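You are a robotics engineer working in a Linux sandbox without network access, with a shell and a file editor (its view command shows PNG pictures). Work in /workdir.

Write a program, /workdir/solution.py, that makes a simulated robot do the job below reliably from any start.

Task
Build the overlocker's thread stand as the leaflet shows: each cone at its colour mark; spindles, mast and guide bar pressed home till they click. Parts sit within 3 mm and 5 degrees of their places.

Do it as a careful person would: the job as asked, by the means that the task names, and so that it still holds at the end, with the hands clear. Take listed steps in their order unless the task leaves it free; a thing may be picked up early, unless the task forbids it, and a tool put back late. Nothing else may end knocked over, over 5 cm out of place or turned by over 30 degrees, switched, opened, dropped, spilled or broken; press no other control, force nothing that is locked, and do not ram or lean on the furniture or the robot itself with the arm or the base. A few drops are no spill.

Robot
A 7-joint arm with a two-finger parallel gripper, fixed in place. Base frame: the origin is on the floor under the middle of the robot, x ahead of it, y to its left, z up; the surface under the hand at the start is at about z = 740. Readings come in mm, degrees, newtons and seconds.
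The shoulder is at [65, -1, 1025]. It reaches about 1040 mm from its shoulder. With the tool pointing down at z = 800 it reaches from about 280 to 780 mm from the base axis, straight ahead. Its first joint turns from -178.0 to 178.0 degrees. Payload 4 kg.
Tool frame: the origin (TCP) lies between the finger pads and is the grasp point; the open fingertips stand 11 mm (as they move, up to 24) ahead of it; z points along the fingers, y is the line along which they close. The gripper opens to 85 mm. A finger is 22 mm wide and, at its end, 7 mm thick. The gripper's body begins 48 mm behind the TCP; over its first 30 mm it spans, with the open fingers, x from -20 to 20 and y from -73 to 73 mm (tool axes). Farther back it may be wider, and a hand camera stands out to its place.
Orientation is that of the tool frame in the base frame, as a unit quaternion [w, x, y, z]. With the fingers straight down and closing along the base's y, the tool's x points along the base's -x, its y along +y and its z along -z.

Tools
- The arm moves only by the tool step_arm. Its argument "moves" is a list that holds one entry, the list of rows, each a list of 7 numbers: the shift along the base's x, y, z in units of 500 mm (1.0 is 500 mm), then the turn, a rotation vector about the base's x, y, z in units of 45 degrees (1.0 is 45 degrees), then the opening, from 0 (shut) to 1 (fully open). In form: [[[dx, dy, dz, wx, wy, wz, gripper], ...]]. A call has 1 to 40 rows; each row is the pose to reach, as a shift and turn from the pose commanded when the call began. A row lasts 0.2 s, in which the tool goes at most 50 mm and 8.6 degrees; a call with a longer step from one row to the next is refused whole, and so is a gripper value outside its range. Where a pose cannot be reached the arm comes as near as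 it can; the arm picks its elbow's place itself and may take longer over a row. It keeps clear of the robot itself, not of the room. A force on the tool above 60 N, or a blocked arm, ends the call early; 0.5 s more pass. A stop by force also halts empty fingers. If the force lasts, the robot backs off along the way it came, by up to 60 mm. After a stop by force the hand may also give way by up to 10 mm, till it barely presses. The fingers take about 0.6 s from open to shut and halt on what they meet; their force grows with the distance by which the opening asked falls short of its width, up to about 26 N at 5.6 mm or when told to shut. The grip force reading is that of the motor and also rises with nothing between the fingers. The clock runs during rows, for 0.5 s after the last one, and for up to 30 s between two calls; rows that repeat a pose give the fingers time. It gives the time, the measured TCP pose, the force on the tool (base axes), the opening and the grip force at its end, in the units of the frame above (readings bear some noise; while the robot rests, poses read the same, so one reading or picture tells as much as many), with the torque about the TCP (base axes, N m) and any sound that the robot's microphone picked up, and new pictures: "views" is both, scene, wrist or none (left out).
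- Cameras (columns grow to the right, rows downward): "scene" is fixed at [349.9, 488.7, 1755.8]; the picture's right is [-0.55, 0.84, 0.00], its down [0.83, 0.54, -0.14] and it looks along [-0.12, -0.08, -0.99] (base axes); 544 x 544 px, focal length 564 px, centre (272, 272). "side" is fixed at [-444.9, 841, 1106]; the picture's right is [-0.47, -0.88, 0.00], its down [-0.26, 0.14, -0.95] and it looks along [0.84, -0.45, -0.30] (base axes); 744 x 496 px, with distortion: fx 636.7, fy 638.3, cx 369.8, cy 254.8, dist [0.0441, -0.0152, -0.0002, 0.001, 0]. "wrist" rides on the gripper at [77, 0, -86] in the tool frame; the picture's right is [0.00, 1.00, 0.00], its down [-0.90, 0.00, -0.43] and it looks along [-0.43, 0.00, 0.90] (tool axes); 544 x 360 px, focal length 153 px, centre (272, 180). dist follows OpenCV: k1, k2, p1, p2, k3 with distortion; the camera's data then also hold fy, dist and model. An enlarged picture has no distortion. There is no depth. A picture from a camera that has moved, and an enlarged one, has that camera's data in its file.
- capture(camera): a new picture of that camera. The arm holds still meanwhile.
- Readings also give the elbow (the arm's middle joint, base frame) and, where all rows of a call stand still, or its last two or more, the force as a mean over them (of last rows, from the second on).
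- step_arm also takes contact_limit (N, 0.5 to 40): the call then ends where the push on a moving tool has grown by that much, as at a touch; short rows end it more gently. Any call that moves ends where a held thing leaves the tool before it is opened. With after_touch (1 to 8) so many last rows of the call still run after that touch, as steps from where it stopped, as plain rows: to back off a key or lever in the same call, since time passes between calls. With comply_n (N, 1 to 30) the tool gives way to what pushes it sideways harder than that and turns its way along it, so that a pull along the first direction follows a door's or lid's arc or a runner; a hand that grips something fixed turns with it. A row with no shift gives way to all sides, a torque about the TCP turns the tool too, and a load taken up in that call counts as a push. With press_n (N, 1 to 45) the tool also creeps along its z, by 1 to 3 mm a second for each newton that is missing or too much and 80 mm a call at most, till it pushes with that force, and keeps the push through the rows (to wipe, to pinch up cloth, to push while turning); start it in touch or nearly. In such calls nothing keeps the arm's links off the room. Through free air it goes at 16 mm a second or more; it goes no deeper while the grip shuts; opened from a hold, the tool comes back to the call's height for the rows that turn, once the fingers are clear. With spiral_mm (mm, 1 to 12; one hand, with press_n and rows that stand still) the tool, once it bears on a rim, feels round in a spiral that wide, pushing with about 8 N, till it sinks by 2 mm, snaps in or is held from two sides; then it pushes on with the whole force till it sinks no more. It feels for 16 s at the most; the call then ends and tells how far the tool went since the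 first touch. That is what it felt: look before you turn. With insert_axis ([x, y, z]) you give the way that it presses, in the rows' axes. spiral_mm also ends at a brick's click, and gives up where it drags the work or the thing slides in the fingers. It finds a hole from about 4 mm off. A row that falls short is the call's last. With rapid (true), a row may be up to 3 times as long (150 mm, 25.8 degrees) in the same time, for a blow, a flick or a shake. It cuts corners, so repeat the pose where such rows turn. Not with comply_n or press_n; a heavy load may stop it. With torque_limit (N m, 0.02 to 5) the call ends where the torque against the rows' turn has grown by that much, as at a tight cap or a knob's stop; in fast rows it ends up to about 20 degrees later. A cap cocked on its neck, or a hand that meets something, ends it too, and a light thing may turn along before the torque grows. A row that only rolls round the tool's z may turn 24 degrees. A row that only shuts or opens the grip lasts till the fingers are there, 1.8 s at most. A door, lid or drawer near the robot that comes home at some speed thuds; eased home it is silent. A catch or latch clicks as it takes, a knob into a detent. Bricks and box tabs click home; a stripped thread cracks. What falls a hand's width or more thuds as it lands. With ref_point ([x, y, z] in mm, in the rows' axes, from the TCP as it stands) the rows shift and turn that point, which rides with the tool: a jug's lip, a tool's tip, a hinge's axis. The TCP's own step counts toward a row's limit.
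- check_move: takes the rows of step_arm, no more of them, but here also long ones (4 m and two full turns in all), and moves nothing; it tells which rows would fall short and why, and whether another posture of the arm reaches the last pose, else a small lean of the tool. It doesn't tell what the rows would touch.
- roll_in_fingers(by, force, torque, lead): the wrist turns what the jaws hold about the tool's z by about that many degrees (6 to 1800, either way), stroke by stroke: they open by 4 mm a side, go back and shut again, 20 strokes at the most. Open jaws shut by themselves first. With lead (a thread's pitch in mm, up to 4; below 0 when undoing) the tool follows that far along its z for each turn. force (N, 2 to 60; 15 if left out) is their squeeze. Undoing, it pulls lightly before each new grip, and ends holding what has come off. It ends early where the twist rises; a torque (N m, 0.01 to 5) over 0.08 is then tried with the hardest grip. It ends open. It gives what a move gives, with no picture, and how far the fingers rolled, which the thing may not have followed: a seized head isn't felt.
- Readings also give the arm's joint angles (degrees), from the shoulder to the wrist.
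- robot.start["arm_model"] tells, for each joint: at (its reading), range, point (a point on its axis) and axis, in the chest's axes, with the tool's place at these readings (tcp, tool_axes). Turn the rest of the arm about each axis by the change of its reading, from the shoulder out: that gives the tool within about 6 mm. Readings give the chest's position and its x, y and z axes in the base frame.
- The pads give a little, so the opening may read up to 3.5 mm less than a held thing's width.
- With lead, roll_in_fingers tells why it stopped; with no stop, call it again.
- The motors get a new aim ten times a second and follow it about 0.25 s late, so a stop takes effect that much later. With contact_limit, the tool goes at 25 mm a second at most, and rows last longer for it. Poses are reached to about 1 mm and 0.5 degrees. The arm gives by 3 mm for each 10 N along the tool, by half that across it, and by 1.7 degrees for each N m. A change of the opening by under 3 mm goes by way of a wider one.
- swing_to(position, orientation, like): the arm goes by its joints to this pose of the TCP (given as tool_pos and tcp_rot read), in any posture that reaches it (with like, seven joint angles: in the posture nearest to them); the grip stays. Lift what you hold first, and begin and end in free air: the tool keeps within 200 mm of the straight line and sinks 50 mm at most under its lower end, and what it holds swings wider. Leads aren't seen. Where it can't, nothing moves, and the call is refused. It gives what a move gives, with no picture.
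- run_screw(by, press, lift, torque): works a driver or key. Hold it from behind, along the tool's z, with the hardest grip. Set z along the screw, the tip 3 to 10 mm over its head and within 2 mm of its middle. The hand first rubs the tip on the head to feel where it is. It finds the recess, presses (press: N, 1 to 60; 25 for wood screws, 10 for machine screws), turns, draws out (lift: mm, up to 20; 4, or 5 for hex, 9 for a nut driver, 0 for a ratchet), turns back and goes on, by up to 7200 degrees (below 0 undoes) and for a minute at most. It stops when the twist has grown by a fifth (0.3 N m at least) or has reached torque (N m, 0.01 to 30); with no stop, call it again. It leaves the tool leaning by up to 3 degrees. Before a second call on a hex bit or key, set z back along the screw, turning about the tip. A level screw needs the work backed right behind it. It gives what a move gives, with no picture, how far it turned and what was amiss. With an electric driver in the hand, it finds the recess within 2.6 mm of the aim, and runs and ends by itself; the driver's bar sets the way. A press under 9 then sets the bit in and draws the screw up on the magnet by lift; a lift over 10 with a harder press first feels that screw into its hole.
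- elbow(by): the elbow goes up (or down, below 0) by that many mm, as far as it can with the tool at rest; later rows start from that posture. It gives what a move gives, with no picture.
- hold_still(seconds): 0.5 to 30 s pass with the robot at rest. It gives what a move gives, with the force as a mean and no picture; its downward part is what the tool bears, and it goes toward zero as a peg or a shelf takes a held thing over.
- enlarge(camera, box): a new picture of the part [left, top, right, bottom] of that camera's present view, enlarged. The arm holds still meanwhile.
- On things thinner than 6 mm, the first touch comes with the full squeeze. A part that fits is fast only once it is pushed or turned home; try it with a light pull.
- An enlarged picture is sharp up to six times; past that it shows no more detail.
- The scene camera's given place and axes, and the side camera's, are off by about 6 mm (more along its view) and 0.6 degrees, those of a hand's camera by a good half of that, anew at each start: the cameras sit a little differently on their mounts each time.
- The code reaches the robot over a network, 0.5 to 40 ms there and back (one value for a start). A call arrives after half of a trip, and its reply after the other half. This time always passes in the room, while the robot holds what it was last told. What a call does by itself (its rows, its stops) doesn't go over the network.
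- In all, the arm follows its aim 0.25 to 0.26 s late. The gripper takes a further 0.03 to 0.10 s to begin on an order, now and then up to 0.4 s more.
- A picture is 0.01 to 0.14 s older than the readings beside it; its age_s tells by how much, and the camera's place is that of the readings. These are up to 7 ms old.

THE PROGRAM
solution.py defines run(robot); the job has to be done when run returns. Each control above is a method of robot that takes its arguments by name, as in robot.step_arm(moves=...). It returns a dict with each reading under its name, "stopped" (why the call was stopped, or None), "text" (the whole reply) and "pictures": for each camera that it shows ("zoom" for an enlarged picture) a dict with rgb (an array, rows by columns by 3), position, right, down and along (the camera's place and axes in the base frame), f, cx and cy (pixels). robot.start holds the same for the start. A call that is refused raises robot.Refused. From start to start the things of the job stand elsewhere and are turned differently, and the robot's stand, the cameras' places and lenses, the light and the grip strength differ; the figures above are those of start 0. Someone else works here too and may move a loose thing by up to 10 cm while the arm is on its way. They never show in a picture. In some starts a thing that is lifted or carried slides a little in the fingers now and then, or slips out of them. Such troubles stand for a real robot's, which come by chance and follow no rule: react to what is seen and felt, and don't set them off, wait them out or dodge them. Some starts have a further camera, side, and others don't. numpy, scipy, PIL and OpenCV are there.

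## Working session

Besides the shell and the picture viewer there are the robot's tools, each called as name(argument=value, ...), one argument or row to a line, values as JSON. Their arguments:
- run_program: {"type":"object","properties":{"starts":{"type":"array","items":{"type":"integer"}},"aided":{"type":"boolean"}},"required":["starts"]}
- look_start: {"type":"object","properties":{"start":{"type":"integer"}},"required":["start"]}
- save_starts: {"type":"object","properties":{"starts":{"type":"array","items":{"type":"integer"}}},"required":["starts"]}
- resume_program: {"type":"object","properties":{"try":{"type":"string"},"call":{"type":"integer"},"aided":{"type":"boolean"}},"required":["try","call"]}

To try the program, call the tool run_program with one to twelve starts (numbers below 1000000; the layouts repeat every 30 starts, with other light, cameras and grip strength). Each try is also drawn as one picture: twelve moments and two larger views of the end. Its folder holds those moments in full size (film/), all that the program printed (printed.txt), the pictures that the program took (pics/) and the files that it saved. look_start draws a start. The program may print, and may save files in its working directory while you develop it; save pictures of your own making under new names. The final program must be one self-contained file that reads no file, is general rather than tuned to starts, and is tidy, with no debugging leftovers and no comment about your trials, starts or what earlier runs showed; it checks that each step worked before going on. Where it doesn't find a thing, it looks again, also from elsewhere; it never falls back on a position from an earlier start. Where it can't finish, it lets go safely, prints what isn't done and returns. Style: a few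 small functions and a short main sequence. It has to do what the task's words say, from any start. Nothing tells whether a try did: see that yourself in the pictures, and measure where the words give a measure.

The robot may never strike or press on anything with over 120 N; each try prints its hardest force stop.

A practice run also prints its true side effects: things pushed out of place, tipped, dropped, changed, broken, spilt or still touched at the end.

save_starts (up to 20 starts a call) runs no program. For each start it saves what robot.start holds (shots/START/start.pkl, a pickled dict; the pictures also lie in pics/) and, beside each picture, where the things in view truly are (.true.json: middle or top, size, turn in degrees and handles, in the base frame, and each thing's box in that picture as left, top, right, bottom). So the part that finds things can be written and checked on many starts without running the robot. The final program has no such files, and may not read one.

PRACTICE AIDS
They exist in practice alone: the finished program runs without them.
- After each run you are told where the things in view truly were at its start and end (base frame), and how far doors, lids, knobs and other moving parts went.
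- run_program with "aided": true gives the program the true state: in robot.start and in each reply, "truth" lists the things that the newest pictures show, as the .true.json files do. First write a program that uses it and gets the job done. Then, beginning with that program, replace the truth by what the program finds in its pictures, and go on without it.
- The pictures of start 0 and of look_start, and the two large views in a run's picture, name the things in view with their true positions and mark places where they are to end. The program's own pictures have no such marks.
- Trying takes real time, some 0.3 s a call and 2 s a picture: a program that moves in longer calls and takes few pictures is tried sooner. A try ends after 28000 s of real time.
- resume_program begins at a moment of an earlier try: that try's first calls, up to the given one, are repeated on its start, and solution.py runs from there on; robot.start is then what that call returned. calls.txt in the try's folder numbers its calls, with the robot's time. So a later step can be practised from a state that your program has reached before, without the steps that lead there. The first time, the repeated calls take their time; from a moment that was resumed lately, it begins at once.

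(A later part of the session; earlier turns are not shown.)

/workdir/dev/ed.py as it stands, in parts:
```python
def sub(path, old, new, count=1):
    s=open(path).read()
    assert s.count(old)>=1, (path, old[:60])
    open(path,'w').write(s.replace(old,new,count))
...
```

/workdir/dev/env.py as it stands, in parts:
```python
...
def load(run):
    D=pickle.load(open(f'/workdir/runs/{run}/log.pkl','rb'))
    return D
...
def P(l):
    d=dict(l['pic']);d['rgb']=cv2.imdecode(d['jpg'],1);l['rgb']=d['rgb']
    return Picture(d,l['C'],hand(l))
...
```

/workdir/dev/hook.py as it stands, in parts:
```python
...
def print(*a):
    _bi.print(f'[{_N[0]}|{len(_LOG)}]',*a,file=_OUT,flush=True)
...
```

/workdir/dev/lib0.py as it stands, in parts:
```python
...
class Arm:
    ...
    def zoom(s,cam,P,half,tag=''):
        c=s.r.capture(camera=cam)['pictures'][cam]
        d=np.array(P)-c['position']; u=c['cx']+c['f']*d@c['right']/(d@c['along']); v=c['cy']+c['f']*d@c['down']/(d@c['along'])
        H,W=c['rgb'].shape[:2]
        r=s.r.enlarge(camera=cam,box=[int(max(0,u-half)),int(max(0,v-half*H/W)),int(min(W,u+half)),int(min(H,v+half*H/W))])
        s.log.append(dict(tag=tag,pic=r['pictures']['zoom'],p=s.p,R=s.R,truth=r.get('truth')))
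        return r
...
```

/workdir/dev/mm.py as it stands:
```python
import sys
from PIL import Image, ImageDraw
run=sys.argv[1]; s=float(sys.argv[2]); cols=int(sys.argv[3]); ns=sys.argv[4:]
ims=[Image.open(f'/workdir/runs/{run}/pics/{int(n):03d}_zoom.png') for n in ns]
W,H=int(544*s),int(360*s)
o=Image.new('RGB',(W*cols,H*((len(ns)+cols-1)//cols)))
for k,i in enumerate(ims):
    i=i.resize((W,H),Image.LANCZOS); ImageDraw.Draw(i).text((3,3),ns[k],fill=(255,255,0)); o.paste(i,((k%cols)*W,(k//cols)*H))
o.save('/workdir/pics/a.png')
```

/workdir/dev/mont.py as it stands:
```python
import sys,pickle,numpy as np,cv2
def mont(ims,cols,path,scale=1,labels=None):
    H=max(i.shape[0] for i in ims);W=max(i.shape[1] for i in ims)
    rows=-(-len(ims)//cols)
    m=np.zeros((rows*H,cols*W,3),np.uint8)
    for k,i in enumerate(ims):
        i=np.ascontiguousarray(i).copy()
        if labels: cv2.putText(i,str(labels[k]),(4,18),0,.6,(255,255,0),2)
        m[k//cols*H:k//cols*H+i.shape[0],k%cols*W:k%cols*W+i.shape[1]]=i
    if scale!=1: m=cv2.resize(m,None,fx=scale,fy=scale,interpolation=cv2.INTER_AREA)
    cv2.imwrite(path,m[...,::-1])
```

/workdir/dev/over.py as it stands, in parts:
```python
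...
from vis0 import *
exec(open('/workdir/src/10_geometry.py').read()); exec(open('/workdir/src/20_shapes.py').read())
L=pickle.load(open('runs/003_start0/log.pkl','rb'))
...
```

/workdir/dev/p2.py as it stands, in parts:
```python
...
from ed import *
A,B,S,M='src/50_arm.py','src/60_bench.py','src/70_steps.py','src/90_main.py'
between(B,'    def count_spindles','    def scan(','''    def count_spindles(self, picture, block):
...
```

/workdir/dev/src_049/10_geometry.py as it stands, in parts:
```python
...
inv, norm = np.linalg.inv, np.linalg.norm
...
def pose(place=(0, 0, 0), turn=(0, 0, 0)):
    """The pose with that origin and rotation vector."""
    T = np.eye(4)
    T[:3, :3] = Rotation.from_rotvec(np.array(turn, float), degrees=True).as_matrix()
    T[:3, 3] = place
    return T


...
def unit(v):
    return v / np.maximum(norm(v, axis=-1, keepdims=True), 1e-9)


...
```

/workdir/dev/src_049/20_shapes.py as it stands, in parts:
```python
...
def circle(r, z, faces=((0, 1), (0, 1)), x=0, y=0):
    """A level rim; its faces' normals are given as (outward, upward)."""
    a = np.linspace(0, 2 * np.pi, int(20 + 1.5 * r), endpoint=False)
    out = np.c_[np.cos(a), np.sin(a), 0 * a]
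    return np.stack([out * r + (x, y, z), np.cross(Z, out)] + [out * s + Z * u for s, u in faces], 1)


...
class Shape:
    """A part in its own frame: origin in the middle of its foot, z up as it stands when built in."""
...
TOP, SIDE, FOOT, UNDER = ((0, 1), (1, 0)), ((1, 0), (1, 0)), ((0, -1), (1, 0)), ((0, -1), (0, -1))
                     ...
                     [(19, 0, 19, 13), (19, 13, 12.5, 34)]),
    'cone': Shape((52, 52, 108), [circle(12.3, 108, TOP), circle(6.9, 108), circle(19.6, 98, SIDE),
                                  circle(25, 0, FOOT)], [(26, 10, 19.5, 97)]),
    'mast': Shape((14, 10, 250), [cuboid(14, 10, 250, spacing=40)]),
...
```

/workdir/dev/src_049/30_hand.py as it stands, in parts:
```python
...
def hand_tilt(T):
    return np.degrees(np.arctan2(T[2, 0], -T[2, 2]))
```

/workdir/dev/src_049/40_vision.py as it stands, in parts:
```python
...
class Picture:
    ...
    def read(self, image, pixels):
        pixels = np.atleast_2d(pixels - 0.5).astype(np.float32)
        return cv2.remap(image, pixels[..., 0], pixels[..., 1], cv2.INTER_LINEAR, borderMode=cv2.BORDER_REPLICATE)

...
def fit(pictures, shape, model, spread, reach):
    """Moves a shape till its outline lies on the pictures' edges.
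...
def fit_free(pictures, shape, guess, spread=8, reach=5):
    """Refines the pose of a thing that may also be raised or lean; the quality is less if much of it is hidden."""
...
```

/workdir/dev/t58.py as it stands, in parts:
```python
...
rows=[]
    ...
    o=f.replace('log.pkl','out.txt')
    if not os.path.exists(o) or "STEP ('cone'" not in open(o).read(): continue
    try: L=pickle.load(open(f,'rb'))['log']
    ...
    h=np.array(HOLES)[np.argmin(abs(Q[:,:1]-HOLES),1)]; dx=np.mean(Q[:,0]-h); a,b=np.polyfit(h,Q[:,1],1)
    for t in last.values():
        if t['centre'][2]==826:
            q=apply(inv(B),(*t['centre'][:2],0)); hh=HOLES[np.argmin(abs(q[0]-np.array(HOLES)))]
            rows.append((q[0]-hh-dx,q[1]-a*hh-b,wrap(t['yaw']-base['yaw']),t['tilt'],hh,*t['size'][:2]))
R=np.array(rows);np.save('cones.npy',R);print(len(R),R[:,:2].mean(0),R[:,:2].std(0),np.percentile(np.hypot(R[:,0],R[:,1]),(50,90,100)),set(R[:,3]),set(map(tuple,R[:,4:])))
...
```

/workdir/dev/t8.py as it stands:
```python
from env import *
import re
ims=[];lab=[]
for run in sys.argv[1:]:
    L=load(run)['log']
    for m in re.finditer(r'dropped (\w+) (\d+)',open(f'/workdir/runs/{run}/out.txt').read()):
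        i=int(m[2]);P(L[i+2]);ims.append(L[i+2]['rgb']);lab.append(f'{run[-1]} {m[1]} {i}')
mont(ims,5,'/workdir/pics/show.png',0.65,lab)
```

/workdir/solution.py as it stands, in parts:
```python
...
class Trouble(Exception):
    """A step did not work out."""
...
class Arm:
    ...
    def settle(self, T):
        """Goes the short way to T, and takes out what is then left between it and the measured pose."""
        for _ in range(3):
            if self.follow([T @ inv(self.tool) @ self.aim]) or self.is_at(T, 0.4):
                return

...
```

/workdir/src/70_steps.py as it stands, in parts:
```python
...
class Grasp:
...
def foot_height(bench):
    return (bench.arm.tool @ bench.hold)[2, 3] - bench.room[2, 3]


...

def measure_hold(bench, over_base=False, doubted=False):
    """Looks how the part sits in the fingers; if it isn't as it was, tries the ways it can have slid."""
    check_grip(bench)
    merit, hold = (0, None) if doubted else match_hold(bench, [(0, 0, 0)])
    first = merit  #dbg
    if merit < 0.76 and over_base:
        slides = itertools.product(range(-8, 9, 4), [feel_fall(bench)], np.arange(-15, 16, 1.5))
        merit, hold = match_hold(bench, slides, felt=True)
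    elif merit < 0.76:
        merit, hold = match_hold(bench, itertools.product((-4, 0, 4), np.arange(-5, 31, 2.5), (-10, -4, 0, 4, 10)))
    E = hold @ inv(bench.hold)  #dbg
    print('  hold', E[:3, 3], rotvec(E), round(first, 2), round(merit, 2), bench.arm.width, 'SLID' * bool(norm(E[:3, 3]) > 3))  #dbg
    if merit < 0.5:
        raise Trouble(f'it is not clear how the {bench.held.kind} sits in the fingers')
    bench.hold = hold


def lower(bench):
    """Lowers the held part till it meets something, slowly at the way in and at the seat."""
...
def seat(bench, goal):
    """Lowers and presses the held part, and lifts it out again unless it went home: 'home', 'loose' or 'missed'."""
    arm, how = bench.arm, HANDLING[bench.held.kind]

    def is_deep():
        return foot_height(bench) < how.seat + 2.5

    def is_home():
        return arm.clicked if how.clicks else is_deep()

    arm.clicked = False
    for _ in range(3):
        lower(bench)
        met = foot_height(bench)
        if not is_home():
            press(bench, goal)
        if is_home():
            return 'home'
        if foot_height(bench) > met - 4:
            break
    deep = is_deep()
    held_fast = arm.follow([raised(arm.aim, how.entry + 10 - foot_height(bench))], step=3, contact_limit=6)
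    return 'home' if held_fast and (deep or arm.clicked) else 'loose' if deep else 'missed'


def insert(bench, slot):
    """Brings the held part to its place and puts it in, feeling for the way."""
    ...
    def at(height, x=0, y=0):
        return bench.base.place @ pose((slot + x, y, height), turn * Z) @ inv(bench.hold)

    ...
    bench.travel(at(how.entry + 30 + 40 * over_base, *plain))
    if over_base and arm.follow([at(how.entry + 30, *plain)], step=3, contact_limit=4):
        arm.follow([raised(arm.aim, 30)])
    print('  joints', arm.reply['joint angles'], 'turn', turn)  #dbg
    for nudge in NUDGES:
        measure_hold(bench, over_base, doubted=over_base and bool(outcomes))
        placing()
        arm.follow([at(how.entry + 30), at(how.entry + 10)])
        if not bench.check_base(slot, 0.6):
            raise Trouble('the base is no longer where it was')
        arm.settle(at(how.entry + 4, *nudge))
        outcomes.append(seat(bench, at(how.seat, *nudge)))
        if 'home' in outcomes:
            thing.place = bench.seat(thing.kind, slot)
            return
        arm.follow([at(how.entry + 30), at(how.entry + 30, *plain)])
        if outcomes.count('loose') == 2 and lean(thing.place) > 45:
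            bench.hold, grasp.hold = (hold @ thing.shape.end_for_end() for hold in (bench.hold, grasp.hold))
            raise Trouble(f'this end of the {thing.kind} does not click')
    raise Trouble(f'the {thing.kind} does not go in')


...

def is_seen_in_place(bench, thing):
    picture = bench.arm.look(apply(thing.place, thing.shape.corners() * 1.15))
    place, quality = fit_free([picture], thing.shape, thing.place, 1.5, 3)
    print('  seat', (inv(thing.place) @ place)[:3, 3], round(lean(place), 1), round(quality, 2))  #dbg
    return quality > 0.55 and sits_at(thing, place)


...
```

```bash
cd /workdir/dev && cat > t59.py <<'E'
from env import *
import pickle,os
seat=[];hold=[]
for f in sorted(glob.glob('../runs/0[2-4]*/log.pkl')):
    o=f.replace('log.pkl','out.txt')
    if not os.path.exists(o) or "STEP ('cone'" not in open(o).read(): continue
    L=pickle.load(open(f,'rb'))['log']
    for i,l in enumerate(L):
        if l['tag']=='is_seen_in_place' and L[i-1]['held']=='cone': seat.append((P(l),l['things'][-1][1]))
        if l['tag']=='measure_hold' and l['held']=='cone' and L[i-1]['tag']=='check_base' and L[i-2]['tag']=='aim_at' and hand_tilt(l['tool'])<35: hold.append((P(l),l['tool'],l['hold']))
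print(len(seat),len(hold))
for ro,ri,rs,r0,r1 in ((12.3,6.9,19.6,26,19.5),(12.45,7,19.6,26,19.5),(12.45,7,19.85,26.3,19.75),(12.3,6.9,19.85,26.3,19.75),(12.45,6.9,19.85,26,19.75),(12.5,7,20,26,20)):
    sh=Shape((52, 52, 108), [circle(ro, 108, TOP), circle(ri, 108), circle(rs, 98, SIDE),circle(25, 0, FOOT)], [(r0, 10, r1, 97)])
    A=np.array([(*(inv(T)@pl)[:3,3],q) for p,T in seat for pl,q in [fit_free([p],sh,T,1.5,3)]])
    B=np.array([(*x,*(T@(pose(x[:3],x[3:])@h-h))[:3,3]@np.c_[unit(np.cross(T[:3,1],Z)),Z],q) for p,T,h in hold for x,q,s in [fit([p],sh,lambda x,p:(p.camera,T@pose(x[:3],x[3:])@h),(2,1,2,.5,1.5,.5),3)]])
    print((ro,ri,rs,r0,r1),'seat',np.median(A,0),A.std(0),'hold',np.median(B,0),B.std(0)[[4,6]])
E
python3 t59.py; cd ..; for s in 73 76; do awk '{printf "%s", ($4=="step_arm")?".":($4=="enlarge")?"e":" " $1 ":" $2 substr($4,1,1) " "}' runs/049_start$s/calls.txt; echo; done
```

```text
54 51
(12.3, 6.9, 19.6, 26, 19.5) seat [-0.11  0.03  1.77  0.82] [0.69 1.1  0.61 0.05] hold [ 0.77 -0.03 -0.8   0.01  0.25  0.   -0.88  1.    0.81] [0.31 0.51]
(12.45, 7, 19.6, 26, 19.5) seat [-0.09  0.05  1.61  0.81] [0.7  1.24 0.65 0.03] hold [ 0.56 -0.02 -0.64  0.    0.28 -0.   -0.91  0.7   0.78] [0.34 0.53]
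(12.45, 7, 19.85, 26.3, 19.75) seat [-0.05 -0.18  0.11  0.82] [0.65 0.91 0.52 0.04] hold [ 0.   -0.01  0.02 -0.01  0.48 -0.   -0.7   0.01  0.81] [0.24 0.5 ]
(12.3, 6.9, 19.85, 26.3, 19.75) seat [-0.06 -0.16  0.25  0.83] [0.64 0.71 0.44 0.05] hold [ 0.24  0.01 -0.3  -0.01  0.39  0.   -0.69  0.38  0.81] [0.21 0.47]
(12.45, 6.9, 19.85, 26, 19.75) seat [-0.04 -0.06  0.7   0.82] [0.69 1.   0.52 0.03] hold [ 0.45 -0.01 -0.46  0.01  0.37 -0.   -0.82  0.59  0.8 ] [0.3  0.49]
(12.5, 7, 20, 26, 20) seat [-0.04 -0.12 -0.37  0.81] [0.7  1.   0.54 0.04] hold [-0.12 -0.02  0.17  0.01  0.59 -0.   -0.82 -0.18  0.81] [0.25 0.5 ]
 1:0.0c  2:8.2s ..e.e.e.e. 13:28.7s .e.e.e.e.e.e.e.e.e..........e..e.e........e.e..........e..e.e........e.e..........e..e.e........e.e..........e..e.e........e.e..........e.e.e.......e. 164:243.1s .e.e.........e.e.e.............. 197:281.9h .... 202:290.3h .e.e. 208:304.5s .e.e.e. 216:323.0s .e.e.e.e................e.e. 245:369.9s .e.e.e.e..........e.e.e.......e. 278:422.1s .e.e..........e.e.e.......e.e.e..........e.e.e.......e.e.e.........e.e.e.....e.e.e..........e.e.e.....e.e.e..........e.ee 400:582.9h .e.......... 413:607.5s .e.e..........e.e.e.......e.e.e..........e.ee.e.......e.e.e..........e.e.e.....e.e.e..........e.e.e.......e.e.e..........e.e.e.....e. 547:796.1s .e.e..........e..ee..ee.e........... 584:855.1e . 586:867.7s .e.e..........e.e.e........eeeee
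 1:0.0c  2:10.5s ..e.e.e.e. 13:28.6s .e.e. 19:38.5s .e. 23:45.1s .e. 27:51.4s .e. 31:57.8s .e. 35:66.8s .e.e.e..........e..e.e........ 66:111.8s .e.e..........e..e..e.e.......... 100:162.7s .e.e..........e..e.e..........e.e..........e..e.e........e.e..........e.e.e.......e. 185:276.6s .e.e..........e.e.e.......e.e.e........e.e.e.......e. 239:351.1s .e.e..........e.e.e.......e.e.e........e.e.e.......e.e.e..........e.e.e.......e. 320:457.5s .e.e..........e.e.e.......e.e.e..........e.e.e.......e.e.e..........e.e.e.......e.e.e..........e.ee.e.......e.e.e..........e.ee.e.......e.e.e..........e.e.e.......e.e.e.... 493:683.0h ...e.e.e.e. 505:746.2s .e.e........e..ee.e........ 533:803.9s .e.e.........e.e.e........eeeee
```

View /workdir/runs/049_start73/film.png

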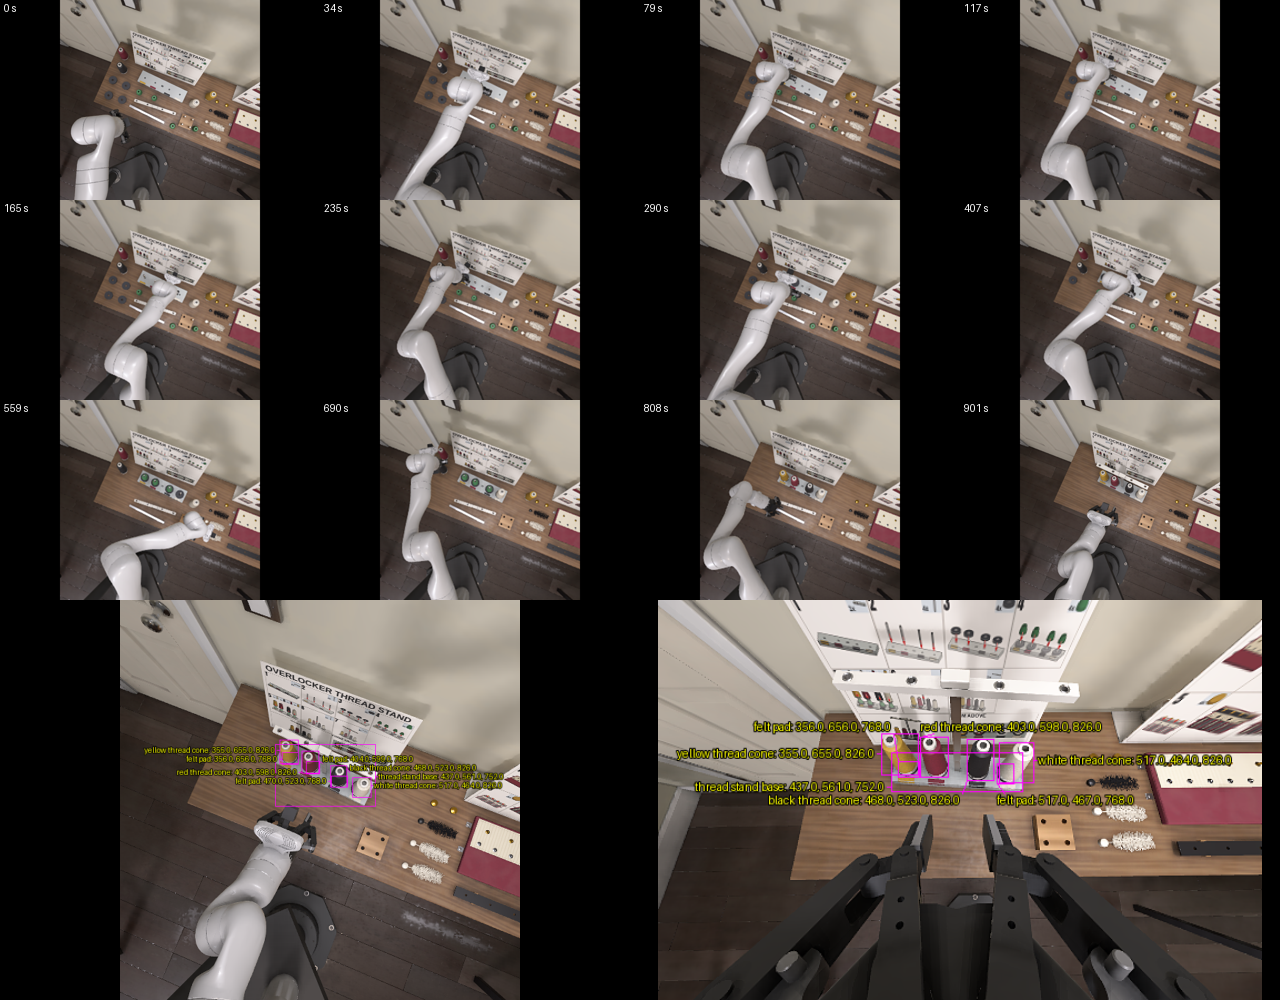

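```bash
cd /workdir/dev && python3 - <<'E'
s=open('t59.py').read()
s=s[:s.index('for ro,ri')]+'''for ro,ri,rs,zs,r0,r1 in ((12.4,6.95,19.85,97,26.3,19.75),(12.4,6.95,19.85,97.5,26.3,19.75),(12.4,6.95,19.85,98.5,26.3,19.75),(12.4,6.95,19.7,98.5,26.3,19.75),(12.4,6.95,19.6,99,26.3,19.75),(12.4,6.95,19.85,98,26,19.75),(12.4,6.95,19.85,98,26.8,19.75),(12.4,6.95,20,97.5,26.3,19.75),(12.4,6.95,20.1,97,26.3,19.75),(12.4,6.95,20.1,97.5,26.3,20)):
'''+s[s.index('    sh=Shape'):].replace('circle(rs, 98','circle(rs, zs').replace('(ro,ri,rs,r0,r1)','(rs,zs,r0,r1)')
open('t60.py','w').write(s)
E
python3 t60.py; python3 - <<'E'
import glob,os
for run,calls in (('049_start73',(178,180,182,204,206,210,212,214,218,220,222,224,241,243,396,398,399,402)),('049_start76',(486,488,497,499,507,509)),):
    ns=sorted(int(os.path.basename(f)[:3]) for f in glob.glob(f'../runs/{run}/pics/*zoom.png')); cs=[int(l.split()[0]) for l in open(f'../runs/{run}/calls.txt') if 'enlarge' in l]
    m=dict(zip(cs,ns)); print(len(ns),len(cs),' '.join(str(m.get(c)) for c in calls))
    open(f'/tmp/{run}','w').write(' '.join(str(m[c]) for c in calls if c in m))
E
python3 mm.py 049_start73 0.5 5 $(cat /tmp/049_start73); cp ../pics/a.png ../pics/b.png; python3 mm.py 049_start76 0.75 3 $(cat /tmp/049_start76)
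```

```text
54 51
(19.85, 97, 26.3, 19.75) seat [-0.07 -0.19  0.07  0.82] [0.64 0.71 0.45 0.03] hold [-0.   -0.01  0.02  0.01  0.5   0.   -0.72  0.04  0.8 ] [0.23 0.46]
(19.85, 97.5, 26.3, 19.75) seat [-0.03 -0.14  0.11  0.82] [0.64 0.79 0.48 0.04] hold [-0.01 -0.02 -0.02  0.01  0.47 -0.   -0.71  0.05  0.81] [0.25 0.48]
(19.85, 98.5, 26.3, 19.75) seat [-0.07 -0.23  0.23  0.82] [0.64 0.78 0.44 0.04] hold [ 0.17 -0.01 -0.15 -0.01  0.41  0.   -0.72  0.23  0.81] [0.23 0.48]
(19.7, 98.5, 26.3, 19.75) seat [-0.04 -0.16  0.18  0.82] [0.64 0.85 0.59 0.05] hold [ 0.22 -0.   -0.21 -0.    0.4   0.   -0.7   0.28  0.8 ] [0.22 0.48]
(19.6, 99, 26.3, 19.75) seat [-0.06 -0.27 -0.24  0.83] [0.64 0.78 0.42 0.04] hold [ 0.2  -0.01 -0.1  -0.    0.44  0.   -0.69  0.18  0.78] [0.21 0.48]
(19.85, 98, 26, 19.75) seat [-0.06 -0.07  0.61  0.81] [0.7  1.03 0.54 0.04] hold [ 0.35 -0.02 -0.31  0.01  0.45 -0.   -0.87  0.42  0.81] [0.29 0.5 ]
(19.85, 98, 26.8, 19.75) seat [-0.07 -0.31 -0.79  0.83] [0.59 0.69 0.48 0.05] hold [-0.08 -0.02  0.11  0.01  0.47  0.01 -0.61 -0.07  0.8 ] [0.3  0.61]
(20, 97.5, 26.3, 19.75) seat [-0.07 -0.18  0.02  0.81] [0.64 0.71 0.46 0.03] hold [-0.   -0.01  0.03  0.01  0.51  0.   -0.71 -0.02  0.79] [0.25 0.47]
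(20.1, 97, 26.3, 19.75) seat [-0.07 -0.19  0.09  0.8 ] [0.64 0.72 0.48 0.04] hold [-0.04 -0.01  0.14  0.    0.59  0.   -0.68 -0.05  0.79] [0.24 0.48]
(20.1, 97.5, 26.3, 20) seat [-0.02 -0.28 -0.92  0.82] [0.64 0.71 0.42 0.04] hold [-0.23 -0.02  0.32 -0.    0.6   0.   -0.63 -0.3   0.79] [0.2  0.46]
140 140 208 211 213 237 239 244 246 248 253 255 257 259 277 280 441 443 444 447
128 128 533 535 545 547 556 558
```

View /workdir/pics/b.png

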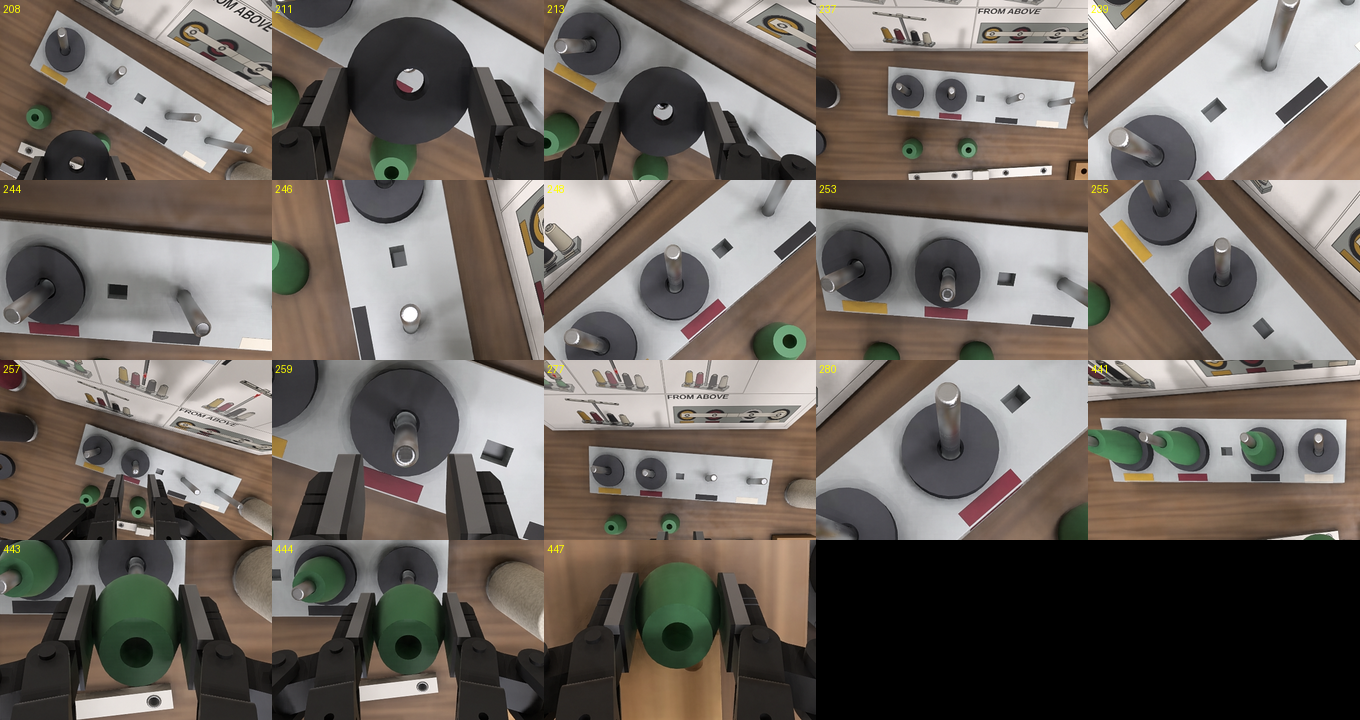

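View /workdir/pics/a.png

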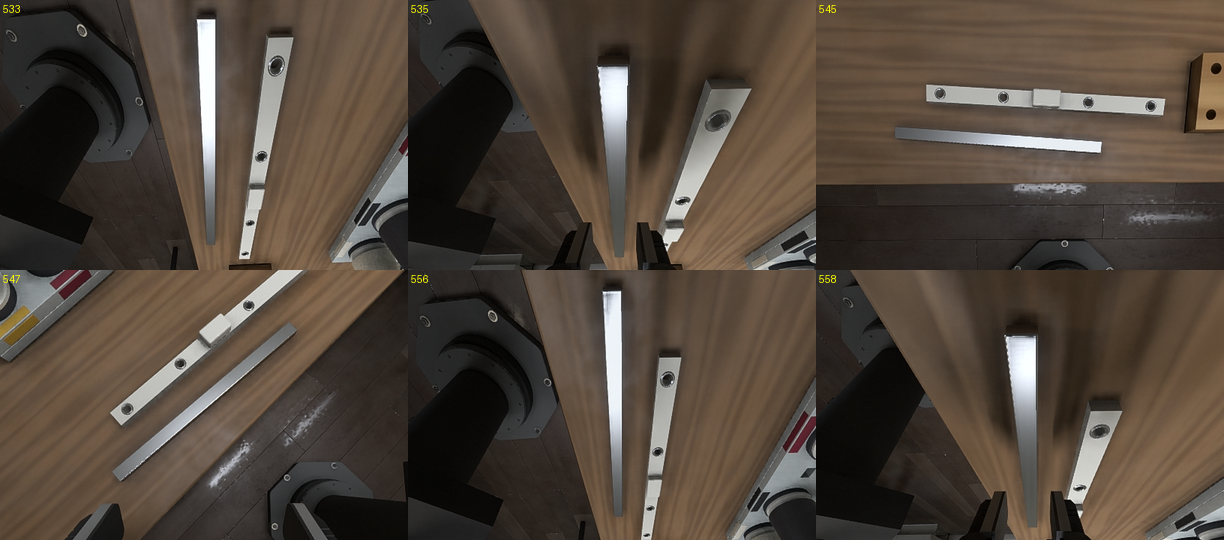

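```bash
cd /workdir/dev && python3 - <<'E'
s=open('t58.py').read()
s=s.replace("    for t in last.values():","""    import re
    info={};k=None
    for ln in open(o):
        m=re.search(r"STEP \\('(\\w+)', (-?\\d+)",ln)
        if m: k,slot=m[1],int(m[2])
        m=re.search(r"\\]\\s+(seat|down) \\[([^\\]]*)\\]",ln)
        if m and k=='cone': info.setdefault(slot,{})[m[1]]=np.array(list(map(float,m[2].split())))[:2]-(slot*(m[1]=='down'),0)
        m=re.search(r"joints.*turn (-?\\d+)",ln)
        if m and k=='cone': info.setdefault(slot,{})['turn']=int(m[1])
    for t in last.values():""")
s=s[:s.index("            rows.append")]+"""            if len(info.get(hh,{}))==3: rows.append((q[0]-hh-dx,q[1]-a*hh-b,*info[hh]['down'],*info[hh]['seat'],info[hh]['turn']))
R=np.array(rows);print(len(R),R.mean(0),R.std(0));print(np.corrcoef(R[:,:6].T)[:2]);print('truth-down',(R[:,:2]-R[:,2:4]).mean(0),(R[:,:2]-R[:,2:4]).std(0))
print(R[np.argsort(-np.hypot(R[:,0],R[:,1]))[:10]])
"""
open('t61.py','w').write(s)
E
python3 t61.py
```

```text
73 [ 0.07 -0.66 -0.11  0.15 -0.11  0.07  6.78] [ 0.84  0.72  0.61  0.65  0.67  1.04 11.66]
[[ 1.   -0.04  0.61 -0.17  0.7  -0.09]
 [-0.04  1.   -0.05  0.62 -0.04  0.31]]
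truth-down [ 0.18 -0.8 ] [0.67 0.6 ]
[[  1.4   -2.32  -0.49  -1.41  -0.09  -1.25  30.  ]
 [  2.04  -1.37   0.38  -0.6    0.63  -0.58  15.  ]
 [  2.04  -0.73   0.96  -0.17   1.8    0.1    0.  ]
 [ -0.55  -1.94   0.19  -0.62  -0.34  -1.1    0.  ]
 [  1.11  -1.63   0.22  -0.52   0.08  -0.39  30.  ]
 [ -0.32  -1.94  -0.31  -1.36  -0.45  -1.35  15.  ]
 [ -0.84  -1.74   0.55   0.72   1.05   2.69 -15.  ]
 [ -0.74  -1.75  -0.66  -0.08  -0.57  -0.36   0.  ]
 [  1.7   -0.5    0.38   0.1    0.77   0.23  30.  ]
 [ -1.26   1.24  -0.66   1.46  -0.82   1.71   0.  ]]
```

```bash
cd /workdir/dev && python3 - <<'E'
s=open('t59.py').read()
s=s[:s.index('for ro,ri')]+'''for ro,ri,rs,rf,r0,r1 in ((12.4,6.95,19.85,25.4,26.3,19.75),(12.4,6.95,19.85,25.7,26.3,19.75),(12.4,6.95,19.85,26,26.3,19.75),(12.5,7,20,25.7,26.3,19.8),(12.5,7,20,26,26.5,19.8)):
'''+s[s.index('    sh=Shape'):].replace('circle(25, 0','circle(rf, 0').replace('(ro,ri,rs,r0,r1)','(ro,rs,rf,r0,r1)')
open('t60.py','w').write(s)
E
python3 t60.py
```

```text
54 51
(12.4, 19.85, 25.4, 26.3, 19.75) seat [ 0.02 -0.32  0.31  0.82] [0.67 0.92 0.59 0.05] hold [ 0.07 -0.02 -0.24  0.01  0.21  0.   -0.29  0.23  0.81] [0.29 0.51]
(12.4, 19.85, 25.7, 26.3, 19.75) seat [ 0.05 -0.48  0.48  0.82] [0.68 0.86 0.61 0.04] hold [ 0.06 -0.02 -0.31  0.02  0.04  0.   -0.08  0.3   0.81] [0.31 0.53]
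(12.4, 19.85, 26, 26.3, 19.75) seat [ 0.06 -0.79  0.57  0.82] [0.7  0.91 0.64 0.04] hold [ 0.03 -0.02 -0.32  0.02 -0.15 -0.    0.21  0.35  0.81] [0.35 0.56]
(12.5, 20, 25.7, 26.3, 19.8) seat [ 0.05 -0.5   0.15  0.81] [0.69 0.92 0.61 0.03] hold [-0.23 -0.03  0.03  0.02  0.13  0.   -0.05 -0.03  0.8 ] [0.3  0.54]
(12.5, 20, 26, 26.5, 19.8) seat [ 0.05 -0.79 -0.16  0.81] [0.69 0.9  0.59 0.03] hold [-0.38 -0.03  0.1   0.02 -0.02  0.    0.29 -0.12  0.81] [0.31 0.54]
```

```bash
cd /workdir && python3 - <<'E'
import sys; sys.path.insert(0,'dev')
from ed import *
S='src/70_steps.py'
sub('src/20_shapes.py',"""[circle(12.3, 108, TOP), circle(6.9, 108), circle(19.6, 98, SIDE),
                                  circle(25, 0, FOOT)], [(26, 10, 19.5, 97)]),""","""[circle(12.5, 108, TOP), circle(7, 108), circle(20, 98, SIDE),
                                  circle(25.7, 0, FOOT)], [(26.3, 10, 19.8, 97)]),""")
sub(S,"""foot_height(bench))], step=3, contact_limit=6)
""","""foot_height(bench))], step=1.5, contact_limit=6)
    if held_fast and not how.clicks:    # let go, it rights itself and slides down
        raise Trouble(f'the {bench.held.kind} binds on its spindle')
""")
sub(S,"""        if 'home' in outcomes:
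""","""        if 'home' in outcomes:
            if thing.kind == 'cone':    # it has some play on its adapter, so it is centred once more
                arm.settle(at(how.seat + 3.5))
                lower(bench)
""")
E
sh final.sh; cp -r src dev/src_050; python3 -m pyflakes solution.py 2>&1 | head; grep -n -iE 'start [0-9]|trial|earlier run|open\(|truth|print\(' solution.py
```

```text
1837 solution.py
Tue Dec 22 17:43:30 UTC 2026
python3.13: No module named pyflakes
1777:            print(f'Trying again: {trouble}.')
1832:        print('The thread stand is built.')
1837:        print(f'Stopped: {trouble}. Not done:', left or 'the last check')
```

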